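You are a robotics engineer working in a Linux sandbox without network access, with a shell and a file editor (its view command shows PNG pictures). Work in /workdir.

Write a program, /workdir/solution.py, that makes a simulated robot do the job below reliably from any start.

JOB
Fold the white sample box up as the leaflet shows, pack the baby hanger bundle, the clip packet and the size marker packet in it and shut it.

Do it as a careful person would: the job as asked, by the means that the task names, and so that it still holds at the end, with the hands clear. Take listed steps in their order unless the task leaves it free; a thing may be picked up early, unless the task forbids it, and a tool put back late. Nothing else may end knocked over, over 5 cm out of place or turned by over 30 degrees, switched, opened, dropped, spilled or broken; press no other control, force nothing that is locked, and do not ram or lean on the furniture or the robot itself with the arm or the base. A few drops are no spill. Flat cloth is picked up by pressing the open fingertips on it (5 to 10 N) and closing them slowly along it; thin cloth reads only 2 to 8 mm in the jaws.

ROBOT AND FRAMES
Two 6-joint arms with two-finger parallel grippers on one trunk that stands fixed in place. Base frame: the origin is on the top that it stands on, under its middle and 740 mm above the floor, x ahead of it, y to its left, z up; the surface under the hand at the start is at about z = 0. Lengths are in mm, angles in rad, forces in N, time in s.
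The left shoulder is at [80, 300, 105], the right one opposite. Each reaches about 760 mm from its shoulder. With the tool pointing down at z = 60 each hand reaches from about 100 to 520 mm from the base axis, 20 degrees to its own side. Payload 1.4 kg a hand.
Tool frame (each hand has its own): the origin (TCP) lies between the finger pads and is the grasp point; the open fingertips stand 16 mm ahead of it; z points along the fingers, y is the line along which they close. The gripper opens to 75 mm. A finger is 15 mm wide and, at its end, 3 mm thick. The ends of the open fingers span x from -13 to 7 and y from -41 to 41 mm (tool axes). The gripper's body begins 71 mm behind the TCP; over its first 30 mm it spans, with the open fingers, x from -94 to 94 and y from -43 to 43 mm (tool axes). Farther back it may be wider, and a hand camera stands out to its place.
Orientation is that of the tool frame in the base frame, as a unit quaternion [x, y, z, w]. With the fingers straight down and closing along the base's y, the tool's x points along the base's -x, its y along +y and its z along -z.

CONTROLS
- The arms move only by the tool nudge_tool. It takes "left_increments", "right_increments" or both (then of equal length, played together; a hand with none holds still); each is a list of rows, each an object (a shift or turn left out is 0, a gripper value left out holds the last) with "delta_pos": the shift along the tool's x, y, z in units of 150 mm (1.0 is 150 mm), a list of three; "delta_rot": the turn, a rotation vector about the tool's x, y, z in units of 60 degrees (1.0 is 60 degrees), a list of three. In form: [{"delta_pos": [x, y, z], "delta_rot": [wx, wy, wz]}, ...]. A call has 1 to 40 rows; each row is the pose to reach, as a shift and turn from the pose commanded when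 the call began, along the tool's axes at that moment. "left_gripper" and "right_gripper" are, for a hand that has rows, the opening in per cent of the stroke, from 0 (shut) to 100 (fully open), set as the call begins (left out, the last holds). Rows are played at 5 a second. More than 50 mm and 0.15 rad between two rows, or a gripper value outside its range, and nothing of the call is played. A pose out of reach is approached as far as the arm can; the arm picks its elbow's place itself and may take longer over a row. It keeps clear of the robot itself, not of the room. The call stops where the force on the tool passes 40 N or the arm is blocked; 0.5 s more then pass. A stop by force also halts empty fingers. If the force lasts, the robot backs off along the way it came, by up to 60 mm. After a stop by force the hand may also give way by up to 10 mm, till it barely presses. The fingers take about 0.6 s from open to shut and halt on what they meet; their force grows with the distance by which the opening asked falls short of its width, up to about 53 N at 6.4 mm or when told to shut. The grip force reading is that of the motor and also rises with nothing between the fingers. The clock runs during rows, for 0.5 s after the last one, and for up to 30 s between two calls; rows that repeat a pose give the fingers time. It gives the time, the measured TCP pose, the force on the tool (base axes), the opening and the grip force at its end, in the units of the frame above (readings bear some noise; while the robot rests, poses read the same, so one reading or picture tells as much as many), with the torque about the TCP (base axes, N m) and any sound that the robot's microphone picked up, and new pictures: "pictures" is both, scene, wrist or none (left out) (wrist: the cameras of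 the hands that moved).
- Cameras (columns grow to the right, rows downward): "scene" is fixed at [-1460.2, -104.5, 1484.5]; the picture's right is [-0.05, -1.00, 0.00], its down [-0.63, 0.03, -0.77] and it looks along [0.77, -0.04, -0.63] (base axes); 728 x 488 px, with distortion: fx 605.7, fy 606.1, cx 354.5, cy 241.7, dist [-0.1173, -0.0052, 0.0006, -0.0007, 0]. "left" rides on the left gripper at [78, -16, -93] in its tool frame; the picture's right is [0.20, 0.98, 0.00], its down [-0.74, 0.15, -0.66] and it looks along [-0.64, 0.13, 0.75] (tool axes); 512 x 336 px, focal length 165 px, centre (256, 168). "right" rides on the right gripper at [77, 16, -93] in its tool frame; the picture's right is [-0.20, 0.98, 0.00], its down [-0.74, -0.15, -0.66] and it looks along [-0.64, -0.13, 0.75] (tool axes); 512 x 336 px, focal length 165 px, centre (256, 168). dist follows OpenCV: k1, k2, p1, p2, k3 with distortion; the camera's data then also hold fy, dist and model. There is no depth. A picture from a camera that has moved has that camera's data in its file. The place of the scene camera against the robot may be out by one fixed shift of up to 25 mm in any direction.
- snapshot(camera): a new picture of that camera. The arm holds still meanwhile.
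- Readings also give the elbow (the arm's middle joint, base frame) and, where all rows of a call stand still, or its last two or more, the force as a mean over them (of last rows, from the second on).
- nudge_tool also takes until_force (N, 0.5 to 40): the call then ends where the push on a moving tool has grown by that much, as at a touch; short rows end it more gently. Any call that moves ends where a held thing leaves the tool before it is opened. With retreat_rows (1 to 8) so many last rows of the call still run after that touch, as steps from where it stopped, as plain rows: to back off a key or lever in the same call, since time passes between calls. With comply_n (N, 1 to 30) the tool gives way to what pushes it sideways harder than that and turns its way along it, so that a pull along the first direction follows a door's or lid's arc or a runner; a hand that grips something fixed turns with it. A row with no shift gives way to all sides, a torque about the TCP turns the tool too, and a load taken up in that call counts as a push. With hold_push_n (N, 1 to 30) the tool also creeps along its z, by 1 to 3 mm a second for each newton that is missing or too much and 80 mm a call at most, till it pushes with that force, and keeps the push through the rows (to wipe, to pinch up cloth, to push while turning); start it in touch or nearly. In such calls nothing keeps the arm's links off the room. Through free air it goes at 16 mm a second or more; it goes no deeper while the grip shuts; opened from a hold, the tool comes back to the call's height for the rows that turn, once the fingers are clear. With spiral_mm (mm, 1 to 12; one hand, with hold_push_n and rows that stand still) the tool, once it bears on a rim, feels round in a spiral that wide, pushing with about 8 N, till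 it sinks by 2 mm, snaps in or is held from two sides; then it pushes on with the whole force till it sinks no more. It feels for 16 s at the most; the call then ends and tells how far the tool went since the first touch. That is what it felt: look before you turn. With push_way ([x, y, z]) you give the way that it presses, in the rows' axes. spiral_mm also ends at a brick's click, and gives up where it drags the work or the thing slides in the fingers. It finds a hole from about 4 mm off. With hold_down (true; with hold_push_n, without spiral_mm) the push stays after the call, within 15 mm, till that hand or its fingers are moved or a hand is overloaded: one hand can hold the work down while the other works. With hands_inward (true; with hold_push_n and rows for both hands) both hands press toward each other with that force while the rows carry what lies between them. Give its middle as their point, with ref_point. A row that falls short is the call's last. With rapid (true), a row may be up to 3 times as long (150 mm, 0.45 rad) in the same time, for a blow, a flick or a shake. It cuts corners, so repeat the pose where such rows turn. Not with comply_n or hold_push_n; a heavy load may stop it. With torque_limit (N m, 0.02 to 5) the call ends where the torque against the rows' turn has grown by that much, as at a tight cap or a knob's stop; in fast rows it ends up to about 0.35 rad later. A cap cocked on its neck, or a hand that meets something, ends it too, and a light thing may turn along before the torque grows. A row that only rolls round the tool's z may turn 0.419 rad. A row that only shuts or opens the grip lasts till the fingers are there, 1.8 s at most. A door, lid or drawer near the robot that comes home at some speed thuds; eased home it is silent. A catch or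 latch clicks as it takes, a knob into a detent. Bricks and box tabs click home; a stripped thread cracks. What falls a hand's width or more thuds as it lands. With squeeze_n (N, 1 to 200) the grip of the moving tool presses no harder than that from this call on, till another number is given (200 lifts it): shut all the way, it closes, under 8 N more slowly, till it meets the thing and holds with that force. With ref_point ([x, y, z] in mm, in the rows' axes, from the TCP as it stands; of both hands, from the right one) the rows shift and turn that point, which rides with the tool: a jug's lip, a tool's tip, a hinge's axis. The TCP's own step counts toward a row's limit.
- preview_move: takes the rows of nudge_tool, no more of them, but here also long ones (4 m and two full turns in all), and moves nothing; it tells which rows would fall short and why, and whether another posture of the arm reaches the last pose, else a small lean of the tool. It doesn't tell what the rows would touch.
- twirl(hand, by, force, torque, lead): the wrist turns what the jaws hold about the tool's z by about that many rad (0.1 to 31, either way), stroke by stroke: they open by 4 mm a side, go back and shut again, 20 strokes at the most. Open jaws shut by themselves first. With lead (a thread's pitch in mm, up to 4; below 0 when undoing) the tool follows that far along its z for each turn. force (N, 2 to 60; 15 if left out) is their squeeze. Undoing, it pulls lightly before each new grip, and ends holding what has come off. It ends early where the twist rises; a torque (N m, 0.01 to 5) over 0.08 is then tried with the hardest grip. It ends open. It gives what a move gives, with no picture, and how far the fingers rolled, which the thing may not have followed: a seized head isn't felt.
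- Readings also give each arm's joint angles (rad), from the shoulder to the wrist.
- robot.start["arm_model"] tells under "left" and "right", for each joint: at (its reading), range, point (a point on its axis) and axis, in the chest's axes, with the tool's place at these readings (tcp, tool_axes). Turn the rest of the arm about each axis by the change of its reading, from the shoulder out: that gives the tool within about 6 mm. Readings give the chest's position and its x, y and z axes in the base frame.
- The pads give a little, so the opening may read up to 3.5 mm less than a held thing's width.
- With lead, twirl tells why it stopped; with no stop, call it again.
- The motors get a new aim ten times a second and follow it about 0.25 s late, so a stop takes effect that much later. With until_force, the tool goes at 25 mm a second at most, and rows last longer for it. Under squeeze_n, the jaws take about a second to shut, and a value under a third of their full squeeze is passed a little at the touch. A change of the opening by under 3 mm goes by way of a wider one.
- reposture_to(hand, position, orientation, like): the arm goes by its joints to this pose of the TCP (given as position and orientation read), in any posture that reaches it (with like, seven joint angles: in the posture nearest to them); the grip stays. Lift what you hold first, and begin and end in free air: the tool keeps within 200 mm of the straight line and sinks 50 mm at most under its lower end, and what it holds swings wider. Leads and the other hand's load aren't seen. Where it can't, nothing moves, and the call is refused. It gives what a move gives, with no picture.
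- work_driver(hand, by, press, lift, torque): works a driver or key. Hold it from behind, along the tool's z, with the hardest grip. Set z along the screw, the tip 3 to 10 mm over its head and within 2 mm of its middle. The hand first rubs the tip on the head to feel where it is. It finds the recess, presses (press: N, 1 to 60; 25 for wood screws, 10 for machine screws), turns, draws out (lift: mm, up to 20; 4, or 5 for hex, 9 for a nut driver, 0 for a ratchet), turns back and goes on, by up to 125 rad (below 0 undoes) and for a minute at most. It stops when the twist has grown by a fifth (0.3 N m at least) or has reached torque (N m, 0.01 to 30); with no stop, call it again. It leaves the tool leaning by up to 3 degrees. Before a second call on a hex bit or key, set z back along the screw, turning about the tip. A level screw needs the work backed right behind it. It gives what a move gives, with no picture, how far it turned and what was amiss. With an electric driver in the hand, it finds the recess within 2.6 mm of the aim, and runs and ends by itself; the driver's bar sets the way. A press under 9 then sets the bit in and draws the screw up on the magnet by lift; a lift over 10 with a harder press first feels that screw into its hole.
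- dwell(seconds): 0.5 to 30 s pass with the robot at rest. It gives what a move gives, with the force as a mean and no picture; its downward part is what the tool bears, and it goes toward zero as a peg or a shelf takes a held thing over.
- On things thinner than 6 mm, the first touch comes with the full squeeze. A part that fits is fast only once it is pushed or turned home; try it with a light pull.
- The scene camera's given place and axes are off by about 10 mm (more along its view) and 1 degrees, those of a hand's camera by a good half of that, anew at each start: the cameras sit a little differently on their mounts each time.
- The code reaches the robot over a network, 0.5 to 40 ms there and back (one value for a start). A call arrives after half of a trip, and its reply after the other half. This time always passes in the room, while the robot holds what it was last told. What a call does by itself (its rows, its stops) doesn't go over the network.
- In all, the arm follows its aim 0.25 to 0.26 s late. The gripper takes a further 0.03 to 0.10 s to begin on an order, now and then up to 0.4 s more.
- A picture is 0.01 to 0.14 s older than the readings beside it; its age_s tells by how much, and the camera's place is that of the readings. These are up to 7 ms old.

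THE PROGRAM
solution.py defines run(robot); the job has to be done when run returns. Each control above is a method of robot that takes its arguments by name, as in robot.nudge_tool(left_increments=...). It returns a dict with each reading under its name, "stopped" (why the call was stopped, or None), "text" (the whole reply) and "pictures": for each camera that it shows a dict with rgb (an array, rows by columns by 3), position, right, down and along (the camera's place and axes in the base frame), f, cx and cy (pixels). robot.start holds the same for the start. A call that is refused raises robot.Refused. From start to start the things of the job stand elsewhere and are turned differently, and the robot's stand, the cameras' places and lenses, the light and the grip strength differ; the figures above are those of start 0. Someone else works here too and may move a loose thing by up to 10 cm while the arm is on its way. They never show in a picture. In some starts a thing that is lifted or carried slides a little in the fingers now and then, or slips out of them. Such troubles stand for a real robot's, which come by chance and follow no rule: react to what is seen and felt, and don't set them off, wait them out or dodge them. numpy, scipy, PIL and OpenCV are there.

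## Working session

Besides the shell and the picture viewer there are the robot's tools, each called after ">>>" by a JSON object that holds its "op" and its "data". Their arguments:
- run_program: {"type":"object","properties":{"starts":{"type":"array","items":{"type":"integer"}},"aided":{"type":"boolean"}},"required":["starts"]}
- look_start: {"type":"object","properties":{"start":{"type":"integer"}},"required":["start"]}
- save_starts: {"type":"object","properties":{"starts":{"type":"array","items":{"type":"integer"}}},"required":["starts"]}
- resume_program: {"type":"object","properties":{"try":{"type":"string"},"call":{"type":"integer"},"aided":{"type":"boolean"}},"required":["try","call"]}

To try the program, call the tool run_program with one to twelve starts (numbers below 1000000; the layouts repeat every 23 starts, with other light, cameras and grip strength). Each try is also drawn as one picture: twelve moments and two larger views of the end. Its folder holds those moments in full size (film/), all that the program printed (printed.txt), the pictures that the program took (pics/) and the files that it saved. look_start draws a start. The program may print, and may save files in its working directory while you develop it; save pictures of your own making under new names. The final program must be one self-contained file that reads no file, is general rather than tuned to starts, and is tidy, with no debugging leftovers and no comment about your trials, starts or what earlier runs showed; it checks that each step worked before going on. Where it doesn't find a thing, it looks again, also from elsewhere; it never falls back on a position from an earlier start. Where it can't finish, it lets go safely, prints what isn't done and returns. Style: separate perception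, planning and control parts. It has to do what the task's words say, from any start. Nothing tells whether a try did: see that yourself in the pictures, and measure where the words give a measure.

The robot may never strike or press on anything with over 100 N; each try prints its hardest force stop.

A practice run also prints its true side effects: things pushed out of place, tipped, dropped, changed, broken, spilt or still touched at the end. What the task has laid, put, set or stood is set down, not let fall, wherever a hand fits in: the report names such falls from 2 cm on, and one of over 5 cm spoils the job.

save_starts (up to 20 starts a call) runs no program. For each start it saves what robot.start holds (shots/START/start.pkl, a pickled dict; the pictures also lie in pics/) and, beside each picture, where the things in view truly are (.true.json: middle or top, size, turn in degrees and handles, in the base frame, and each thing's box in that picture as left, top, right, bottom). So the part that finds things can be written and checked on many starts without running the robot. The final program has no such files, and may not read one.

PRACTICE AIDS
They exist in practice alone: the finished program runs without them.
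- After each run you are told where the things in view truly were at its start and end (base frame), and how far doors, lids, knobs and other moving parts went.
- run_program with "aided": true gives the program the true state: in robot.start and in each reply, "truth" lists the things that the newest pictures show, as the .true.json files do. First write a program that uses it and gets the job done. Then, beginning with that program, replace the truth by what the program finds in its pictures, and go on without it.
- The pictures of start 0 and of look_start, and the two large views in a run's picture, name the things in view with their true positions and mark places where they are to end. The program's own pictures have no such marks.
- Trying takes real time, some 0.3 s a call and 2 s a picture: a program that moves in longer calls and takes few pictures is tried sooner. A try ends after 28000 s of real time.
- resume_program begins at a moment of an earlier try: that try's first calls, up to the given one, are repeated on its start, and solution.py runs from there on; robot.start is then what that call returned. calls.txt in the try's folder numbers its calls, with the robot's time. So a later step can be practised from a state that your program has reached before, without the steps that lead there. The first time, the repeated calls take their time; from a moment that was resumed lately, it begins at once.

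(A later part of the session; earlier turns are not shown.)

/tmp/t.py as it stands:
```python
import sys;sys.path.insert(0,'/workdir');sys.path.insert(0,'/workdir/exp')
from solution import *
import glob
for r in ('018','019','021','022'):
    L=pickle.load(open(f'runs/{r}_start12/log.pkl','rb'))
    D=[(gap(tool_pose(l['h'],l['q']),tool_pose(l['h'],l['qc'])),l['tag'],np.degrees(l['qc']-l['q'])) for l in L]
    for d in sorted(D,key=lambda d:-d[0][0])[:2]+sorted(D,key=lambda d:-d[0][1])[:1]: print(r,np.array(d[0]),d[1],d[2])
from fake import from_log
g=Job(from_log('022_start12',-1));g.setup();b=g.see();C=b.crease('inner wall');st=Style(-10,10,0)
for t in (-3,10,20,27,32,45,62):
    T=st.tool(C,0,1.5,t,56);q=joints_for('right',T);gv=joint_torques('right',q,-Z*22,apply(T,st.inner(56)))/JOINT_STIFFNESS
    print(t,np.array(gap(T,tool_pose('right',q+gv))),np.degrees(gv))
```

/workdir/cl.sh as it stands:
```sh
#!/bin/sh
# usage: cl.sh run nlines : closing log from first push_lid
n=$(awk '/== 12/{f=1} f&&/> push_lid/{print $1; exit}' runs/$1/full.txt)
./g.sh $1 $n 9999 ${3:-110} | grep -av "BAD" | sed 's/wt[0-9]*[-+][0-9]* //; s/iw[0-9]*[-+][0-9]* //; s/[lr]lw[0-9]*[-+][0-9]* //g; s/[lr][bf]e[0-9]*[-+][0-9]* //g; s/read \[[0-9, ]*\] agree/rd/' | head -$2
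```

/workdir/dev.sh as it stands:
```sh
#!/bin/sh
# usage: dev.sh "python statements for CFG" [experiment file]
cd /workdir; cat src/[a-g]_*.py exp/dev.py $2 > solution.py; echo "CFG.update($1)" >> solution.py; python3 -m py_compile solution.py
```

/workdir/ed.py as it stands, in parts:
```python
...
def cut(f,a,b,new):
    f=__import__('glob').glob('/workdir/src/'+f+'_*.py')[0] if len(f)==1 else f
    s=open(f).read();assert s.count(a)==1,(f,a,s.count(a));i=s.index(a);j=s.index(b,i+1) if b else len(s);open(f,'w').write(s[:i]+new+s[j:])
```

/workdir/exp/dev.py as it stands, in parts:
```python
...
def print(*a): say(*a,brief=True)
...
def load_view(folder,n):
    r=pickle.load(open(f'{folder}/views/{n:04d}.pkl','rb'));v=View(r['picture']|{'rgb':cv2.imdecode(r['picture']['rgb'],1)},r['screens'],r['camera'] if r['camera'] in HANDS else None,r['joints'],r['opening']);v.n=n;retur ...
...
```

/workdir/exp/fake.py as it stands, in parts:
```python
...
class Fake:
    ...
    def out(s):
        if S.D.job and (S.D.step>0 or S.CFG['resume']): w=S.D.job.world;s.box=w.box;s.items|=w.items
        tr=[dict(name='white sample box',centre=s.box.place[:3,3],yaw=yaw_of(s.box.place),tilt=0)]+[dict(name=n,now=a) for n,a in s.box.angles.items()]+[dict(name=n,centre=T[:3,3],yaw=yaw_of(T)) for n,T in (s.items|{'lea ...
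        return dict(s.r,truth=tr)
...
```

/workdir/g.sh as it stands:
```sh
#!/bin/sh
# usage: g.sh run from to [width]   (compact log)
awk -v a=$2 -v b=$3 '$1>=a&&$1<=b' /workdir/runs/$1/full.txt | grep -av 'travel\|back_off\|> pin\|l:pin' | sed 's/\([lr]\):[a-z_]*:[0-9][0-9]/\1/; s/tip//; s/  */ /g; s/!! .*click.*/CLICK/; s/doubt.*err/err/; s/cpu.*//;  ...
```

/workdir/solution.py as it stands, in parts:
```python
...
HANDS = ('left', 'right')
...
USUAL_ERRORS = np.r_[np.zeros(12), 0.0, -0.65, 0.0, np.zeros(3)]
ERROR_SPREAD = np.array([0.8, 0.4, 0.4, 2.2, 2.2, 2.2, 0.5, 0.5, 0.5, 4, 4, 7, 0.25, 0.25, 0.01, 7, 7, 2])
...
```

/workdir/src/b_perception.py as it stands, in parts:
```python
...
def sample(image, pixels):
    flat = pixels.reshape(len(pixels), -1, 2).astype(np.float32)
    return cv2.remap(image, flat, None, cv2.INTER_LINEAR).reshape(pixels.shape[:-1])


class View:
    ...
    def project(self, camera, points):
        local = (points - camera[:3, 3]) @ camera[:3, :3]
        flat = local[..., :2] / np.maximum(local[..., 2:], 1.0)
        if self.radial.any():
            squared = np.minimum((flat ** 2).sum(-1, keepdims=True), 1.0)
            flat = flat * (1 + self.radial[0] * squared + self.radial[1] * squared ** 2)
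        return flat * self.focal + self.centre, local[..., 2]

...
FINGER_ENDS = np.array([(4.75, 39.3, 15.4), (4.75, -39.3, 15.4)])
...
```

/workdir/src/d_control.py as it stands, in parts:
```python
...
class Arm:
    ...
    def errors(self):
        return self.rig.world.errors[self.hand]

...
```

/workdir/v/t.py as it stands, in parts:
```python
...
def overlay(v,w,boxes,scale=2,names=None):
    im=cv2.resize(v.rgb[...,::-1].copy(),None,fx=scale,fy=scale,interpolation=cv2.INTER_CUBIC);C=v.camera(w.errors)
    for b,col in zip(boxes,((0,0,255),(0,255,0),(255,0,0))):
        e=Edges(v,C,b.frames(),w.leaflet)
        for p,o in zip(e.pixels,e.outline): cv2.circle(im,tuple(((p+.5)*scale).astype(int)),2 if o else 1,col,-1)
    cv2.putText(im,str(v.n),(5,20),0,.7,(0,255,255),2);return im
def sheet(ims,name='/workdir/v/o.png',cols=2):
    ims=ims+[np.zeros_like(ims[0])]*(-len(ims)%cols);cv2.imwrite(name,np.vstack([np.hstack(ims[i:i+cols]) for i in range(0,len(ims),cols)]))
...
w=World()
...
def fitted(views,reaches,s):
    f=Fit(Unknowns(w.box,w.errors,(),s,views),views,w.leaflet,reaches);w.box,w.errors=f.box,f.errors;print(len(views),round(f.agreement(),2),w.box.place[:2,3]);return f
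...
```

View /workdir/v/o.png

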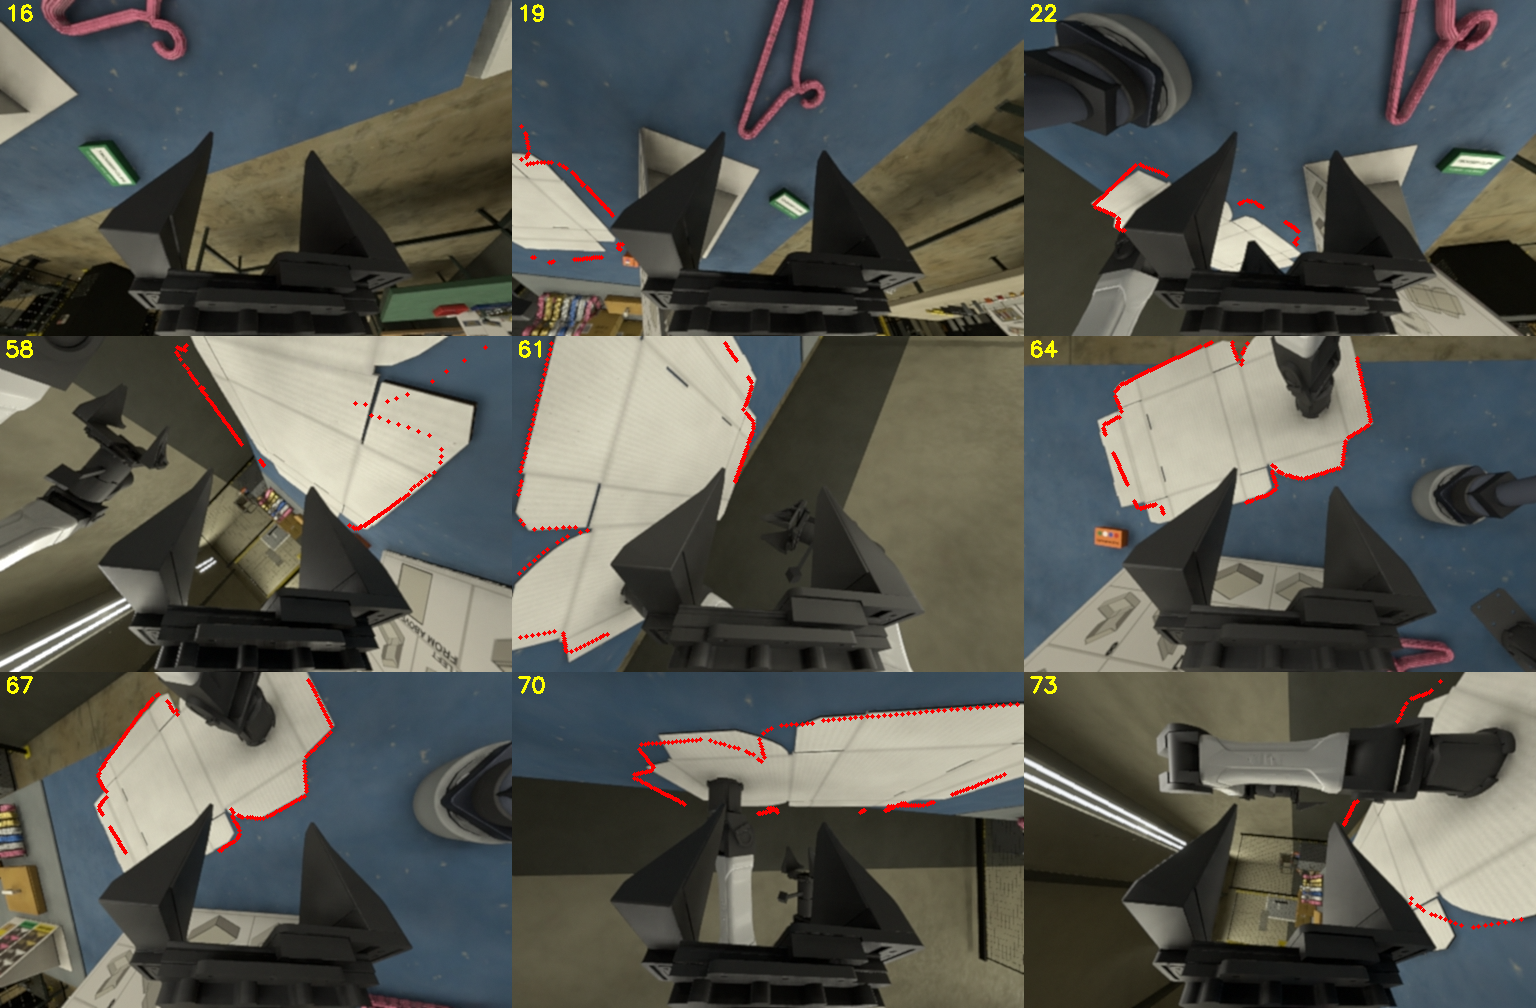

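```bash
cd /workdir; sed -i '/^for v in R:/,$d' v/t.py; cat >> v/t.py <<'E'
b0,e0=w.box,dict(w.errors)
f=fitted(L[:3],(18,10,4),.3);print(w.errors['left'].round(1),f.weights.sum())
for n in (4,6,9):
  for reaches in ((18,10,4),(30,18,10,4),(40,30,18,10,4)):
    w.box,w.errors=b0,dict(e0);print(reaches,end=' ');fitted(L[:n],reaches,.3);print('    ',w.errors['left'].round(1))
w.box,w.errors=b0,dict(e0)
sheet([overlay(v,w,[w.box],1) for v in L[3:]],cols=3)
E
OPENBLAS_NUM_THREADS=1 python3 v/t.py;  grep -n "^def hand_prior" -B8 -A22 src/b_perception.py | cut -c1-170; grep -a "calibrated left" runs/072*/full.txt | cut -c6-170
```

```text
0.9764658032159308
4 0.97 [ 304.2 -433.4]
9 0.98 [ 305.3 -432.3]
14 0.97 [ 305.2 -432.2]
3 0.96 [ 305.2 -432.2]
[ 0.2  0.3  0.2  0.8  0.6 -0.5  0.  -0.  -0.3 -4.6  3.5  7.5  0.1 -0.7  0.   6.5 -0.6 -1. ] 143.3890700542942
(18, 10, 4) 4 0.32 [ 305.2 -432.1]
     [ -3.3   0.6   0.1  -2.2   9.3  -5.7   0.2   0.4   2.4   9.4  20.2 -50.3   0.3  -0.7  -0.   -5.7 -43.1  -2.3]
(30, 18, 10, 4) 4 0.33 [ 305.2 -432.1]
     [ -3.4   0.6   0.1  -2.3   9.1  -5.8   0.4   0.4   2.4   9.3  20.8 -50.1   0.3  -0.7  -0.   -3.3 -43.2  -2.2]
(40, 30, 18, 10, 4) 4 0.32 [ 305.2 -432.1]
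     [ -3.7   0.7   0.2  -2.4   9.1  -5.6   0.4   0.4   2.4   9.3  20.8 -49.9   0.3  -0.7  -0.   -2.2 -40.4  -2.4]
(18, 10, 4) 6 0.46 [ 305.1 -432.2]
     [ -4.3   0.   -0.5   3.1   4.8  -3.   -0.7  -0.8   0.5  10.5  10.1 -25.1   0.2   0.1  -0.   43.9 -28.7  -1.5]
(30, 18, 10, 4) 6 0.48 [ 305.1 -432.2]
     [ -4.3   0.   -0.4   2.8   4.6  -3.1  -0.6  -0.9   0.4  10.5   9.9 -24.2   0.2   0.2  -0.   44.  -27.2  -2.1]
(40, 30, 18, 10, 4) 6 0.48 [ 305.1 -432.2]
     [ -4.3   0.   -0.4   2.8   4.6  -3.1  -0.6  -0.9   0.4  10.5   9.9 -24.1   0.2   0.2  -0.   43.9 -27.2  -2. ]
(18, 10, 4) 9 0.59 [ 305.2 -432.2]
     [ -2.6   0.    0.2   1.8   2.9  -2.4  -0.5  -0.8   0.4   9.3   8.8 -12.9  -0.2   0.3  -0.   28.7 -20.2  -6.7]
(30, 18, 10, 4) 9 0.59 [ 305.2 -432.2]
     [ -2.6   0.    0.2   1.8   2.9  -2.4  -0.5  -0.8   0.4   9.3   8.8 -13.   -0.2   0.4  -0.   28.9 -20.4  -6.6]
(40, 30, 18, 10, 4) 9 0.59 [ 305.2 -432.2]
     [ -2.6   0.    0.2   1.8   2.9  -2.4  -0.5  -0.8   0.4   9.3   8.8 -13.1  -0.2   0.4  -0.   29.  -20.5  -6.5]
349-            self.misses, self.likeness = weights @ steps / weights.sum(1), likeness.max(1)
350-        self.found = (self.likeness > 0.27) & (np.abs(self.misses) < reach + 0.5)
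351-        return self
352-
353-
354-FINGER_ENDS = np.array([(4.75, 39.3, 15.4), (4.75, -39.3, 15.4)])
355-
356-
357:def hand_prior(views):
358-    """What is known of a hand's errors from where its open fingers end in its pictures: values and information."""
359-    view, errors, information = views[0], USUAL_ERRORS.copy(), np.diag(ERROR_SPREAD ** -2.0)
360-    brightest = np.max([each.rgb.mean(-1, dtype=np.float32) for each in views], 0)
361-    steps, ends, pixels = np.arange(-26, 26, 0.25), [], []
362-    for end, guess in zip(FINGER_ENDS, view.project(view.mount, FINGER_ENDS)[0]):
363-        grid = guess + np.stack(np.meshgrid(steps, steps), -1)
364-        patch = sample(brightest, grid)
365-        finger, ground = np.percentile(patch, (2, 60))
366-        dark = patch < (finger + ground) / 2
367-        if ground > 2 * finger:
368-            labels = cv2.connectedComponents(dark.astype(np.uint8))[1]
369-            points = grid[labels == np.bincount(labels[dark]).argmax()]
370-            top = points[points[:, 1] < points[:, 1].min() + 3]
371-            if np.ptp(top[:, 0]) < 9:
372-                ends, pixels = ends + [end, end], pixels + list(top.mean(0))
373-    for _ in range(3 if ends else 0):
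374-        camera, axes = view.mount @ small_motion(errors[6:12]), np.tile(np.eye(2), (len(ends) // 2, 1))
375-        slopes = np.pad(-view.slopes(camera, np.array(ends), axes) @ frame_screws(camera).T, ((0, 0), (6, 6)))
376-        misses = pixels - (view.project(camera, np.array(ends))[0] * axes).sum(1)
377-        information = np.diag(ERROR_SPREAD ** -2.0) + 4 * slopes.T @ slopes
378-        errors += np.linalg.solve(information, 4 * slopes.T @ misses - (errors - USUAL_ERRORS) / ERROR_SPREAD ** 2)
379-    return errors, information
072_start47/full.txt:73  calibrated left [ 0.8  0.5 -0.2 -2.8 -0.2 -0.3 -0.2 -0.1 -0.   0.2  1.2 -0.8  0.  -0.5  0.  -9.5  3.6 -0.7] err(0.0 -0.0 -0.1) 
072_start48/full.txt:73  calibrated left [-0.7  0.2 -0.1 -2.9  0.7  0.3 -0.   0.1  0.3 -4.4 -0.2 12.9 -0.1 -0.6 -0.  -2.3  2.3 -2.4] err(-0.0 -0.0 0.0) 
072_start49/full.txt:73  calibrated left [  0.4   0.3   0.2  -1.6  -0.1   0.3  -0.4   0.4   0.4  -1.8   0.8   4.6  -0.1  -0.4   0.  -16.2   8.5   0.3] err(0.0 -0.1 -
072_start51/full.txt:73  calibrated left [-0.   0.7  0.2  1.  -0.8  2.3  0.1  0.4 -0.1  0.1  2.7 -7.7  0.2 -0.8 -0.  16.1  1.1 -0.7] err(-0.1 0.1 0.2) 
072_start54/full.txt:73  calibrated left [ 1.7  0.3  0.3  3.1 -1.6 -3.2 -0.4  0.2  0.3 -5.   5.1  2.2  0.1 -0.5  0.  -1.   9.8 -3.8] err(-0.0 -0.1 -0.1) 
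072_start57/full.txt:73  calibrated left [-0.5  0.3  0.8  1.   2.3 -1.5 -0.3  0.5  0.3  3.7  0.3 15.1  0.3 -1.2 -0.   5.3 -0.9 -1.4] err(-0.0 0.0 0.1) 
072_start60/full.txt:73  calibrated left [-0.1  0.2  0.5  4.1  0.4 -3.3 -0.5  0.3 -0.3  2.1 -1.9 -2.1 -0.1 -0.3 -0.  18.7  1.4 -0.5] err(-0.1 0.0 0.2) 
072_start62/full.txt:74  calibrated left [  0.1   0.6   0.1  -5.1  -1.5   1.7   0.2  -0.1   0.3   0.3   0.   -0.9  -0.1  -1.    0.  -30.5   2.6  -0.8] err(0.0 -0.1 -
072_start64/full.txt:73  calibrated left [-0.4  0.6  0.3  0.3  1.   1.5 -0.7 -0.5 -0.1 -1.2  4.5 -2.8  0.1 -0.8 -0.   9.5  2.7  0.1] err(-0.0 0.0 0.1) 
072_start65/full.txt:74  calibrated left [ 0.7  0.5  0.4  1.6 -3.3  1.5 -0.1  0.1 -0.3  0.2 -3.5 -3.4  0.1 -0.7  0.   8.8  5.3 -3.8] err(-0.1 0.0 0.1) 
072_start66/full.txt:73  calibrated left [ -0.4   0.3  -0.3  -4.4   0.1  -0.6   0.4  -0.5  -0.2   3.3  -6.4   4.1  -0.2  -0.3  -0.  -20.8   4.5   0.9] err(0.1 -0.1 -
```

```bash
cd /workdir; grep -n "ERROR_SPREAD =\|USUAL_ERRORS =" -A1 src/*.py | cut -c1-200; cat v/h.py - > v/t.py <<'E'
def tips(views,mode):
    view=views[0];out=[];P=[]
    brightest = np.max([each.rgb.mean(-1, dtype=np.float32) for each in views], 0)
    steps=np.arange(-26,26,.25)
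    for end, guess in zip(FINGER_ENDS, view.project(view.mount, FINGER_ENDS)[0]):
        grid = guess + np.stack(np.meshgrid(steps, steps), -1)
        patch = sample(brightest, grid);P.append(patch)
        finger, ground = np.percentile(patch, (2, 60))
        r=[]
        for th in ((finger+ground)/2,finger+0.25*(ground-finger),finger+15):
            dark = patch < th
            labels = cv2.connectedComponents(dark.astype(np.uint8))[1]
            points = grid[labels == np.bincount(labels[dark]).argmax()]
            top = points[points[:, 1] < points[:, 1].min() + 3]
            r.append('%5.1f %5.1f%s'%(*(top.mean(0)-guess),'!' if np.ptp(top[:,0])>=9 else ' '))
        out.append('(%d %d) '%(finger,ground)+'|'.join(r))
    return '   '.join(out),P
ims=[]
for s in (50,47,48,57,62):
    F='/workdir/runs/072_start%d'%s
    ns=sorted(int(f[-8:-4]) for f in glob.glob(F+'/views/*'))
    V=[load_view(F,n) for n in ns if n<=74]
    L=[v for v in V if v.hand=='left']
    for n in (3,6,9):
        t,P=tips(L[:n],0);print(s,n,t)
        if s==50: ims+=[p.astype(np.uint8) for p in P]
sheet(ims,cols=6)
E
OPENBLAS_NUM_THREADS=1 python3 v/t.py
```

```text
src/a_geometry.py:191:USUAL_ERRORS = np.r_[np.zeros(12), 0.0, -0.65, 0.0, np.zeros(3)]
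src/a_geometry.py:192:ERROR_SPREAD = np.array([0.8, 0.4, 0.4, 2.2, 2.2, 2.2, 0.5, 0.5, 0.5, 4, 4, 7, 0.25, 0.25, 0.01, 7, 7, 2])
src/a_geometry.py-193-WRIST_SAG = 0.011 * np.array([0, 0, 0, 1, 1, 0])
50 3 (27 102)   8.8  -4.6 |  8.8  -4.1 |  8.8  -3.9    (29 90)   3.7  -6.8 |  3.6  -6.1 |  3.6  -6.1 
50 6 (45 189) -22.0 -12.8 |  8.9  -3.8 |  8.9  -3.1    (53 191)   3.8  -6.8 |  3.6  -6.1 |  3.5  -5.6 
50 9 (53 189) -22.0 -13.0 |  9.0  -3.9 |  9.8  -3.5    (53 193)   3.7  -6.8 |  3.6  -6.1 |  3.5  -5.6 
47 3 (33 98)   0.0  -2.5 |  0.0  -2.3 |  0.0  -2.3    (30 99)   0.4  -2.1 |  0.4  -1.8 |  0.3  -1.8 
47 6 (47 209)  -0.0  -2.5 | -0.1  -2.2 | -0.0  -1.8    (53 218)   0.4  -1.9 |  0.3  -1.6 |  0.2  -1.5 
47 9 (64 210)  -0.0  -2.5 | -0.0  -2.3 | -0.0  -2.0    (65 218)   0.4  -2.1 |  0.3  -1.8 |  0.2  -1.6 
48 3 (24 95)   9.9  -1.0 | 10.0  -0.8 | 10.0  -0.8    (25 86)   0.4  -3.1 |  0.4  -2.9 |  0.4  -2.9 
48 6 (44 180)  10.1  -1.5 | 11.0  -1.2 | 11.4  -0.7    (44 191)   0.4  -3.1 |  0.4  -2.8 |  0.3  -2.5 
48 9 (53 181)  10.1  -1.5 | 10.8  -1.2 | 11.2  -1.0    (49 194)   0.4  -3.1 |  0.4  -2.8 |  0.3  -2.6 
57 3 (37 125)  -0.7  -2.6 | -0.7  -2.3 | -0.7  -2.1    (38 115) -13.9  -4.1 |-14.1  -3.8 |-14.1  -3.6 
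57 6 (54 227)  -0.7  -3.1 | -0.6  -2.6 | -0.5  -2.2    (56 224) -13.7  -4.8 |-13.8  -4.4 |-13.9  -4.1 
57 9 (62 227)  -0.7  -3.2 | -0.6  -2.8 | -0.6  -2.4    (60 224) -13.7  -4.8 |-13.9  -4.3 |-13.9  -4.1 
62 3 (29 104)  -0.6   0.4 | -0.6   0.9 | -0.6   0.9    (31 97)   1.0   0.4 |  0.9   0.9 |  0.9   0.9 
62 6 (55 202)  -0.7   0.4 | -0.6   0.9 | -0.4   1.1    (49 181) -25.1 -16.4 |  1.2  -0.3 |  1.1   0.4 
62 9 (70 206)  -0.6   0.2 | -0.6   0.7 | -0.6   1.1    (71 219)  11.6  -0.8!|  0.9   0.9 |  0.8   1.3 
```

View /workdir/v/o.png

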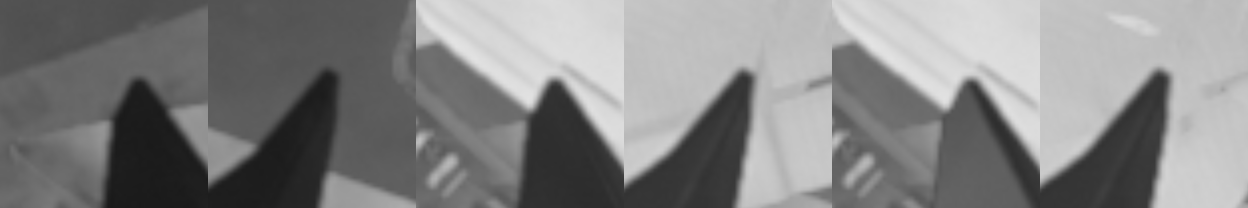

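```bash
cd /workdir; python3 - <<'E'
from ed import *
cut('b','def hand_prior(views):','    for _ in range(3 if ends else 0):','''def finger_end(view, guess):
    """The pixel at which a dark finger comes to a point, if it stands out from what is behind it."""
    steps = np.arange(-26, 26, 0.25)
    grid = guess + np.stack(np.meshgrid(steps, steps), -1)
    patch = sample(view.rgb.mean(-1, dtype=np.float32), grid)
    finger, ground = np.percentile(patch, (2, 60))
    if ground <= 2 * finger:
        return None
    dark = patch < (finger + ground) / 2
    labels = cv2.connectedComponents(dark.astype(np.uint8))[1]
    points = grid[labels == np.bincount(labels[dark]).argmax()]
    top = points[points[:, 1] < points[:, 1].min() + 3]
    return top.mean(0) if np.ptp(top[:, 0]) < 9 else None


def hand_prior(views):
    """What is known of a hand's errors from where its open fingers end in most of its pictures: values and information."""
    view, errors, information = views[0], USUAL_ERRORS.copy(), np.diag(ERROR_SPREAD ** -2.0)
    ends, pixels = [], []
    for end, guess in zip(FINGER_ENDS, view.project(view.mount, FINGER_ENDS)[0]):
        found = np.reshape([pixel for each in views if (pixel := finger_end(each, guess)) is not None], (-1, 2))
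        alike = max((found[np.linalg.norm(found - pixel, axis=1) < 1.2] for pixel in found), key=len, default=[])
        if len(alike) > 1:
            ends, pixels = ends + [end, end], pixels + list(np.median(alike, 0))
''')
E
grep -n "for _ in range(3 if ends" -B3 src/b_perception.py; cat ed.py; cp solution.py v/old_solution.py; ./dev.sh "last=12"; cat v/h.py - > v/t.py <<'E'
import old_solution as O,time
for F in sorted(glob.glob('/workdir/runs/07[12]_*')):
    ns=sorted(int(f[-8:-4]) for f in glob.glob(F+'/views/*'))
    V=[load_view(F,n) for n in ns if n<=74];s=F[-11:]
    for h in HANDS:
        L=[v for v in V if v.hand==h];t=time.time()
        cnt=[]
        for guess in L[0].project(L[0].mount, FINGER_ENDS)[0]:
            found = np.reshape([pixel for each in L if (pixel := finger_end(each, guess)) is not None], (-1, 2))
            cnt.append('%d/%d'%(max([(np.linalg.norm(found - pixel, axis=1) < 1.2).sum() for pixel in found],default=0),len(found)))
        d=hand_prior(L)[0]-O.hand_prior(L)[0]
        s+=' %s %s %s'%(h[0],cnt,d[9:12].round(1))
    print(s)
E
OPENBLAS_NUM_THREADS=1 python3 v/t.py
```

```text
378-        alike = max((found[np.linalg.norm(found - pixel, axis=1) < 1.2] for pixel in found), key=len, default=[])
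379-        if len(alike) > 1:
380-            ends, pixels = ends + [end, end], pixels + list(np.median(alike, 0))
381:    for _ in range(3 if ends else 0):
def sub(f,a,b,n=1):
    f=__import__('glob').glob('/workdir/src/'+f+'_*.py')[0] if len(f)==1 else f
    s=open(f).read();assert s.count(a)>=1,(f,a);assert n!=1 or s.count(a)==1,(f,a,s.count(a));open(f,'w').write(s.replace(a,b))
def cut(f,a,b,new):
    f=__import__('glob').glob('/workdir/src/'+f+'_*.py')[0] if len(f)==1 else f
    s=open(f).read();assert s.count(a)==1,(f,a,s.count(a));i=s.index(a);j=s.index(b,i+1) if b else len(s);open(f,'w').write(s[:i]+new+s[j:])
071_start23 l ['6/7', '4/6'] [ 0.6 -0.5  1.5] r ['11/13', '10/13'] [ 0. -0.  0.]
071_start29 l ['7/7', '5/7'] [0. 0. 0.] r ['10/13', '12/14'] [ 0.  -0.   0.1]
071_start30 l ['4/8', '5/7'] [0.  0.  0.1] r ['9/11', '10/11'] [-0. -0.  0.]
071_start32 l ['5/7', '8/8'] [-0.  -0.   0.1] r ['14/14', '13/14'] [ 0.   0.  -0.1]
071_start33 l ['6/7', '7/7'] [-0.  -0.  -0.1] r ['9/10', '12/13'] [-0.  -0.   0.1]
071_start35 l ['6/7', '6/7'] [ 0.   0.  -0.1] r ['12/12', '11/12'] [-0. -0.  0.]
071_start36 l ['6/6', '6/7'] [ 0.   0.  -0.1] r ['12/13', '12/12'] [ 0.  0. -0.]
071_start38 l ['5/7', '7/8'] [ 0.   0.  -0.1] r ['12/13', '11/13'] [ 0. -0.  0.]
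071_start40 l ['3/5', '5/6'] [ 0.  0. -0.] r ['7/12', '12/14'] [ 0.   0.  -0.1]
071_start41 l ['6/7', '5/5'] [-0.  0. -0.] r ['12/13', '11/13'] [ 0.  0. -0.]
071_start44 l ['7/7', '4/6'] [-0.   0.  -0.2] r ['12/12', '12/13'] [-0. -0.  0.]
071_start45 l ['6/7', '7/9'] [ 0.   0.  -0.1] r ['11/11', '12/12'] [ 0.  0. -0.]
072_start47 l ['7/8', '6/7'] [-0.  -0.1  0. ] r ['11/11', '11/14'] [ 0. -0.  0.]
072_start48 l ['7/7', '7/7'] [ 0.   0.1 -0.1] r ['14/14', '13/13'] [ 0. -0.  0.]
072_start49 l ['7/8', '6/7'] [-0.  0. -0.] r ['12/14', '12/14'] [ 0.  -0.1  0.1]
072_start50 l ['5/7', '7/7'] [-13.3 -11.   53.9] r ['12/13', '10/13'] [-0. -0.  0.]
072_start51 l ['6/6', '6/6'] [0.  0.  0.1] r ['1/3', '8/10'] [ 0. -0.  0.]
072_start54 l ['7/7', '8/9'] [ 0.   0.1 -0.1] r ['12/12', '11/12'] [ 0. -0.  0.]
072_start57 l ['7/7', '7/7'] [-0.  0. -0.] r ['11/13', '13/13'] [-0.  -0.   0.1]
072_start60 l ['6/7', '7/8'] [ 0.  -0.   0.1] r ['12/13', '13/14'] [ 0. -0.  0.]
072_start62 l ['3/4', '4/5'] [-0.5  0.1 -1.8] r ['9/13', '12/14'] [-0.  0. -0.]
072_start64 l ['5/5', '6/7'] [ 0.  0. -0.] r ['11/12', '12/14'] [-0. -0.  0.]
072_start65 l ['5/5', '6/6'] [-0. -0. -0.] r ['12/13', '12/13'] [-0.   0.1 -0.2]
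072_start66 l ['7/8', '4/6'] [ 0. -0. -0.] r ['10/12', '12/14'] [ 0. -0.  0.]
```

```bash
cd /workdir; cut -c1-220 exp/dev.py | head -120
```

```text
# ---------------- development wrapper ----------------
import pickle,os,sys,time,traceback,glob
np.set_printoptions(suppress=True,precision=1,linewidth=220)
CFG=dict(first=0,last=99,resume=None)
def I(v): return '['+' '.join(str(int(round(x))) for x in v)+']'
def NM(t): return t['name'].replace('white sample box','').replace('lid flap','tuck').strip() or 'box'
def AB(n): return ''.join(w[0] for w in n.split())
def UV(T): p=apply(turn(Z,43),T[:3,3]);return '(%.0f %.0f %.0f)'%(p[0],p[1],yaw_of(T))
class D: G=np.eye(4);n=0;th={};clock=0;log=[];shown={};job=None;brief=[];lines=open('full.txt','w')
def say(*a,brief=False):
    t=' '.join(map(str,a));D.lines.write(f'{D.n} {t}\n');D.lines.flush()
    if brief: D.brief.append(f'{D.n} {t}'[:200])
_print=print
def print(*a): say(*a,brief=True)
class Proxy:
    def __init__(s,r): s.r=r;s.start=r.start;s.Refused=r.Refused;s.note(r.start)
    def note(s,r):
        if r.get('truth'): D.th=D.th|{NM(t):t for t in r['truth']}
        D.clock=r.get('clock',D.clock)
    def __getattr__(s,k):
        def f(**a):
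            r=getattr(s.r,k)(**a);D.n+=1;s.note(r)
            for l in r['text'].split('\n'):
                if 'heard' in l or 'short by' in l: say('  !!',l[:170],brief='click' not in l)
            return r
        return f
def true_box():
    b=D.th.get('box')
    return b and Box(D.G@flat_pose(*b['centre'][:2],b['yaw']),{n:t['now'] for n,t in D.th.items() if 'now' in t and n in PANELS})
def true_place(n): t=D.th.get(n);return t and D.G@flat_pose(*t['centre'][:2],t['yaw'])
def tell(tag,a):
    tb=true_box() or a.rig.world.box
    if not tb: return
    Bi=inverse(tb.place);R=Bi[:3,:3];T=a.tool
    ch={n:v for n,v in tb.angles.items() if abs(v-D.shown.get(n,0))>1.0};D.shown.update(ch)
    bs=UV(tb.place)+(f" t{D.th['box']['tilt']}" if D.th.get('box',{}).get('tilt') else '')
    say(f"  {a.hand[0]}:{tag} tip{I(apply(Bi@T,FINGERTIP))} e{I(R@(T[:3,3]-a.aim[:3,3]))}{gap(T,a.aim)[1]:.0f}d F{I(R@a.force)} g{a.opening:.1f}",bs if bs!=D.shown.get('bs') else '',*[f'{AB(n)}={v:.0f}' for n,v in ch.ite
def patch(cls,name):
    def deco(f):
        old=getattr(cls,name);setattr(cls,name,lambda *a,**k:f(old,*a,**k))
    return deco
@patch(Rig,'send')
def _(old,s,rows,**o):
    fr=[f for f in traceback.extract_stack() if f.name not in('<lambda>','_','play','move','stay','follow','send','nudge','persist')][-1]
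    try: old(s,rows,**o)
    finally:
        for h in rows: tell(f'{fr.name}:{fr.lineno}',s.arms[h])
@patch(Rig,'view')
def _(old,s,camera):
    v=old(s,camera);v.n=D.n;w=s.world
    rec=dict(n=D.n,camera=camera,picture=D.pic|{'rgb':cv2.imencode('.png',v.rgb)[1]},screens=v.screens,joints=v.joints,opening=s.arms[camera].opening if v.hand else 0,th=D.th)
    os.makedirs('views',exist_ok=True);pickle.dump(rec,open(f'views/{D.n:04d}.pkl','wb'));return v
@patch(View,'__init__')
def _(old,s,picture,*a,**k): D.pic=dict(picture);old(s,picture,*a,**k)
def state(w): return dict(box=w.box and (w.box.place,w.box.angles),leaflet=w.leaflet,items=dict(w.items),errors=dict(w.errors))
def box_error(b):
    t=true_box()
    if not t: return '',False
    d=inverse(t.place)@b.place;e={n:b.angles[n]-t.angles[n] for n in CREASES}
    bad=np.hypot(*d[:2,3])>5 or abs(yaw_of(d))>2 or max(abs(v) for n,v in e.items() if n not in('wall top','inner wall'))>10 or abs(e['wall top']+e['inner wall'])>12
    return 'err(%.1f %.1f %.1f) '%(d[0,3],d[1,3],yaw_of(d))+' '.join(f'{AB(n)}{t.angles[n]:.0f}{v:+.0f}' for n,v in e.items() if abs(v)>2.5),bad
@patch(Eyes,'read')
def _(old,s,views,spans):
    t=time.process_time();st=state(s.world);f=old(s,views,spans);D.fit=f
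    D.log.append(dict(kind='read',views=[v.n for v in views],spans=spans,world=st,th=D.th));pickle.dump(D.log,open('log.pkl','wb'))
    say('   read',[v.n for v in views],'agree %.2f/%.0f'%(f.agreement(),f.weights.sum()),'doubt',*['%s%.1f'%(AB(n) if n!='yaw' else 'w',v) for n,v in f.doubt.items() if n in spans or n in('x','y','yaw')],box_error(f.box)
@patch(Eyes,'look')
def _(old,s,*a,**k):
    old(s,*a,**k);txt,bad=box_error(s.world.box)
    if bad: say('BAD look',txt,brief=True)
@patch(Eyes,'glance')
def _(old,s,hand):
    D.log.append(dict(kind='glance',views=[D.n+2],spans={},world=state(s.world),th=D.th));old(s,hand)
def item_error(w,name):
    t=true_place(name)
    if t is None or name not in w.items: return ''
    d=inverse(t)@w.items[name];return 'err(%.1f %.1f %.1f)'%(d[0,3],d[1,3],wrap(2*yaw_of(d))/2 if ITEMS[name].solid else yaw_of(d))
@patch(Eyes,'check')
def _(old,s,hand,name):
    D.log.append(dict(kind='check',views=[D.n+2],name=name,world=state(s.world),th=D.th));r=old(s,hand,name);say('   check',name,UV(s.world.items[name]),item_error(s.world,name));return r
@patch(Eyes,'spot')
def _(old,s,name,views,*a):
    D.log.append(dict(kind='spot',views=[v.n for v in views],name=name,world=state(s.world),th=D.th))
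    r=old(s,name,views,*a);say('   spot',name,r,UV(s.world.items[name]) if r else '',item_error(s.world,name));return r
@patch(Eyes,'calibrate')
def _(old,s,hand):
    w=s.world;r=old(s,hand);say(' calibrated',hand,w.errors[hand],box_error(w.box)[0])
    if hand=='right' and true_box(): D.G=w.box.place@inverse(true_box().place)
_fl=find_leaflet
def find_leaflet(*a):
    r=_fl(*a);t=true_place('leaflet')
    if t is not None:
        say(' leaflet',UV(r),UV(t))
        if gap(r,t)[0]>25 or gap(r,t)[1]>6:
            say('BAD leaflet',UV(r),UV(t),brief=True)
    return r
@patch(Choice,'best')
def _(old,s,*a,**k):
    r=old(s,*a,**k)
    if len(a)==1 and traceback.extract_stack()[-3].name=="choose": say('   choice %.1f'%r[0],r[1])
    return r
for _n in [n for n in vars(Hands) if n[0]!='_' and n not in('choose','approach','expect','pinch','take_panel','leave_panel','take_wall','leave_wall','pin_for','hover','persist','lift_off','let_go','roll_up','level','bear
    @patch(Hands,_n)
    def _(old,s,*a,**k):
        checkpoint(old.__name__);say(' >',old.__name__,*[x if isinstance(x,(str,int,float)) else UV(x) if getattr(x,'shape',0)==(4,4) else getattr(x,'hand','') for x in a]);return old(s,*a,**k)
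def checkpoint(tag):
    j=D.job;os.makedirs('ck',exist_ok=True)
    pickle.dump(dict(n=D.n,step=D.step,tag=tag,world=state(j.world),th=D.th,clicks=j.rig.clicks,G=D.G,home=D.home,surveyed=[v.n for v in j.eyes.surveyed],arms={h:{k:v for k,v in vars(a).items() if k!='rig'} for h,a in j.
def load_view(folder,n):
    r=pickle.load(open(f'{folder}/views/{n:04d}.pkl','rb'));v=View(r['picture']|{'rgb':cv2.imdecode(r['picture']['rgb'],1)},r['screens'],r['camera'] if r['camera'] in HANDS else None,r['joints'],r['opening']);v.n=n;retur
def set_state(w,st): w.box=st['box'] and Box(*st['box']);w.leaflet=st['leaflet'];w.items=dict(st['items']);w.errors=dict(st['errors'])
def run(robot):
    t0=time.time();D.step=0;D.home=os.getcwd();ck=None
    resumed=robot.start['clock']>1
    if CFG['resume'] and resumed:
        rs=CFG['resume'] if isinstance(CFG['resume'],list) else [CFG['resume']];cks=[pickle.load(open('/workdir/runs/%s/ck/%04d.pkl'%r[:2],'rb')) for r in rs]
        i=np.argmin([sum(np.linalg.norm(tool_pose(h,c['arms'][h]['read'])[:3,3]-robot.start[h+'_position']) for h in HANDS) for c in cks]);ck=cks[i];D.n=ck['n'];D.th=ck['th']
        if len(rs[i])>2: CFG['rlast']=rs[i][2]
```

```bash
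cd /workdir; for s in 51 60 66; do ./cl.sh 072_start$s 60 130 | grep -a " l62 " -B2 -A1| head -4; done; grep -n "^def astride" -B3 -A12 bak/src71/c_planning.py | head -40; for f in runs/071_*; do grep -a " l:" $f/full.txt | awk '/g5[0-9]\./' | tail -n +1 | grep -a -v "transfer\|travel" | head -3 | cut -c1-110; echo; done | head -50
```

```text
935 l91 [15 66 92] e[0 -2 4]1d F[0 10 1] g57.6 (439 -35 20) l=42
936 l91 [15 66 92] e[0 -2 4]1d F[0 10 2] g57.6 
937 l62 [15 58 82] e[0 -5 2]2d F[0 9 7] g57.5 l=58 t=70
938 r64 [62 -134 38] e[3 -1 -2]1d F[-2 5 -1] g0.1 
953 l91 [63 37 119] e[1 -4 13]3d F[-1 9 -2] g0.2 l=46
954 l91 [64 56 92] e[3 -10 1]2d F[1 -9 4] g57.9 l=54
955 l62 [62 55 83] e[1 -4 2]2d F[-1 10 6] g58.1 (421 -8 26) l=63
956 r64 [66 -137 41] e[3 0 2]1d F[-2 7 -1] g0.0 
1007 l91 [43 37 118] e[-1 -5 12]3d F[0 8 -1] g0.0 l=45
1008 l91 [44 58 89] e[0 -9 -2]2d F[1 -8 3] g57.8 l=55
1009 l62 [45 56 82] e[1 -3 2]1d F[-1 13 8] g57.8 l=60
1010 r64 [65 -135 42] e[4 0 3]1d F[-1 7 -2] g0.2 (413 -23 26) lbe=90
785-ASTRIDE_OPENING, ASTRIDE_TILT = 58.0, 32.0
786-
787-
788:def astride(style, box):
789-    """One left fingertip stands behind the back wall as a stop, and the other holds the lid down."""
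790-    ahead = ASTRIDE_OPENING * cosd(ASTRIDE_TILT) - CARD / 2
791-    height = PANELS['back wall'].length + (ahead * sind(box.swing) + CARD / 2) / -cosd(box.swing)
792-    return style.tool(box.crease('back wall'), -ahead, height, -ASTRIDE_TILT, ASTRIDE_OPENING)
793-
794-
795:def astride_choice(box):
796-    bend, inside = box.swung(SWING_BEND), box.swung(SWING_IN)
797-    return Choice('left', [Style(10, lean, flip) for lean in LEANS for flip in (0, 1)], lambda style: [
798-        Key(shift(*20 * box.place[:3, 1] + 25 * Z) @ astride(style, bend), ASTRIDE_OPENING, bend),
799-        Key(astride(style, inside), ASTRIDE_OPENING, inside, ('lid', 'back wall') + BACK_EARS,
800-            (-10 * Z, style.inner(ASTRIDE_OPENING)))], Style.dislike)
801-
802-
803-TUCK_OPENING, TUCK_TOUCH = 50.0, 34.0
804-
805-
806-def tuck_tool(style, box, off=0.0):
807-    """The pad of the outer finger on the tuck's outer face, and the inner finger just above the lid."""
911   l:straddle_hinge:2648 tip[9 80 94] e[-1 2 11]1d F[-1 10 -2] g58.0 
912   l:straddle_hinge:2648 tip[12 65 79] e[1 -2 1]1d F[-1 10 -3] g58.0 
913   l:straddle_hinge:2648 tip[12 64 78] e[1 -3 5]1d F[2 -4 9] g58.0 

943   l:straddle_hinge:2648 tip[10 74 94] e[-2 -1 11]1d F[-2 8 -1] g57.8 
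944   l:straddle_hinge:2648 tip[10 65 80] e[-2 0 3]0d F[0 9 -2] g57.8 
945   l:straddle_hinge:2648 tip[10 65 77] e[-2 0 5]0d F[0 -1 6] g57.8 

888   l:straddle_hinge:2648 tip[-88 52 98] e[-1 -1 15]2d F[-3 10 -3] g57.7 
889   l:straddle_hinge:2648 tip[-86 46 89] e[-1 0 12]1d F[-3 11 0] g57.7 (470 49 13)
890   l:straddle_hinge:2648 tip[-87 46 89] e[0 0 17]2d F[0 1 6] g57.7 (471 50 13)

922   l:straddle_hinge:2648 tip[12 74 92] e[1 0 10]1d F[0 7 -1] g57.8 
923   l:straddle_hinge:2648 tip[8 70 82] e[-3 5 5]1d F[2 13 -1] g57.8 (428 6 33) l=63
924   l:straddle_hinge:2648 tip[7 66 77] e[-3 2 5]2d F[1 3 5] g57.8 


917   l:straddle_hinge:2648 tip[8 74 91] e[-1 -1 9]1d F[-2 7 -2] g57.9 
918   l:straddle_hinge:2648 tip[11 62 80] e[2 -2 3]1d F[-1 10 -2] g57.9 
919   l:straddle_hinge:2648 tip[11 62 80] e[2 -2 8]1d F[2 -2 9] g57.9 

894   l:straddle_hinge:2648 tip[6 74 84] e[-3 0 2]1d F[-1 12 -4] g57.5 
895   l:straddle_hinge:2648 tip[4 64 83] e[-5 1 6]1d F[-1 11 -1] g57.5 
896   l:straddle_hinge:2648 tip[3 63 80] e[-6 -1 7]2d F[-2 -5 5] g57.5 (468 -27 26) l=66

1031   l:straddle_hinge:2648 tip[11 75 93] e[-1 1 10]1d F[-2 8 -3] g58.5 
1032   l:straddle_hinge:2648 tip[12 66 77] e[0 3 0]1d F[-2 10 -1] g58.5 
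1033   l:straddle_hinge:2648 tip[12 66 77] e[0 0 5]1d F[2 0 6] g58.5 (406 1 15)

938   l:straddle_hinge:2648 tip[11 77 92] e[1 0 10]1d F[1 8 -1] g58.3 
939   l:straddle_hinge:2648 tip[4 64 87] e[-5 -1 9]2d F[1 10 -1] g58.3  l=64
940   l:straddle_hinge:2648 tip[4 63 84] e[-5 -3 12]2d F[-1 1 5] g58.3 


905   l:back_off:2327 tip[24 713 62] e[0 -2 0]0d F[1 0 1] g56.0 
906   l:back_off:2329 tip[31 713 89] e[2 -3 -3]1d F[-4 1 -2] g56.0 
912   l:back_off:2327 tip[17 716 62] e[1 -1 0]1d F[1 0 1] g56.1 

931   l:straddle_hinge:2648 tip[9 78 88] e[-2 2 6]1d F[0 8 -2] g58.3 
932   l:straddle_hinge:2648 tip[12 66 78] e[1 1 1]1d F[0 9 -1] g58.3 
933   l:straddle_hinge:2648 tip[12 65 78] e[0 0 5]1d F[2 -1 8] g58.3 
```

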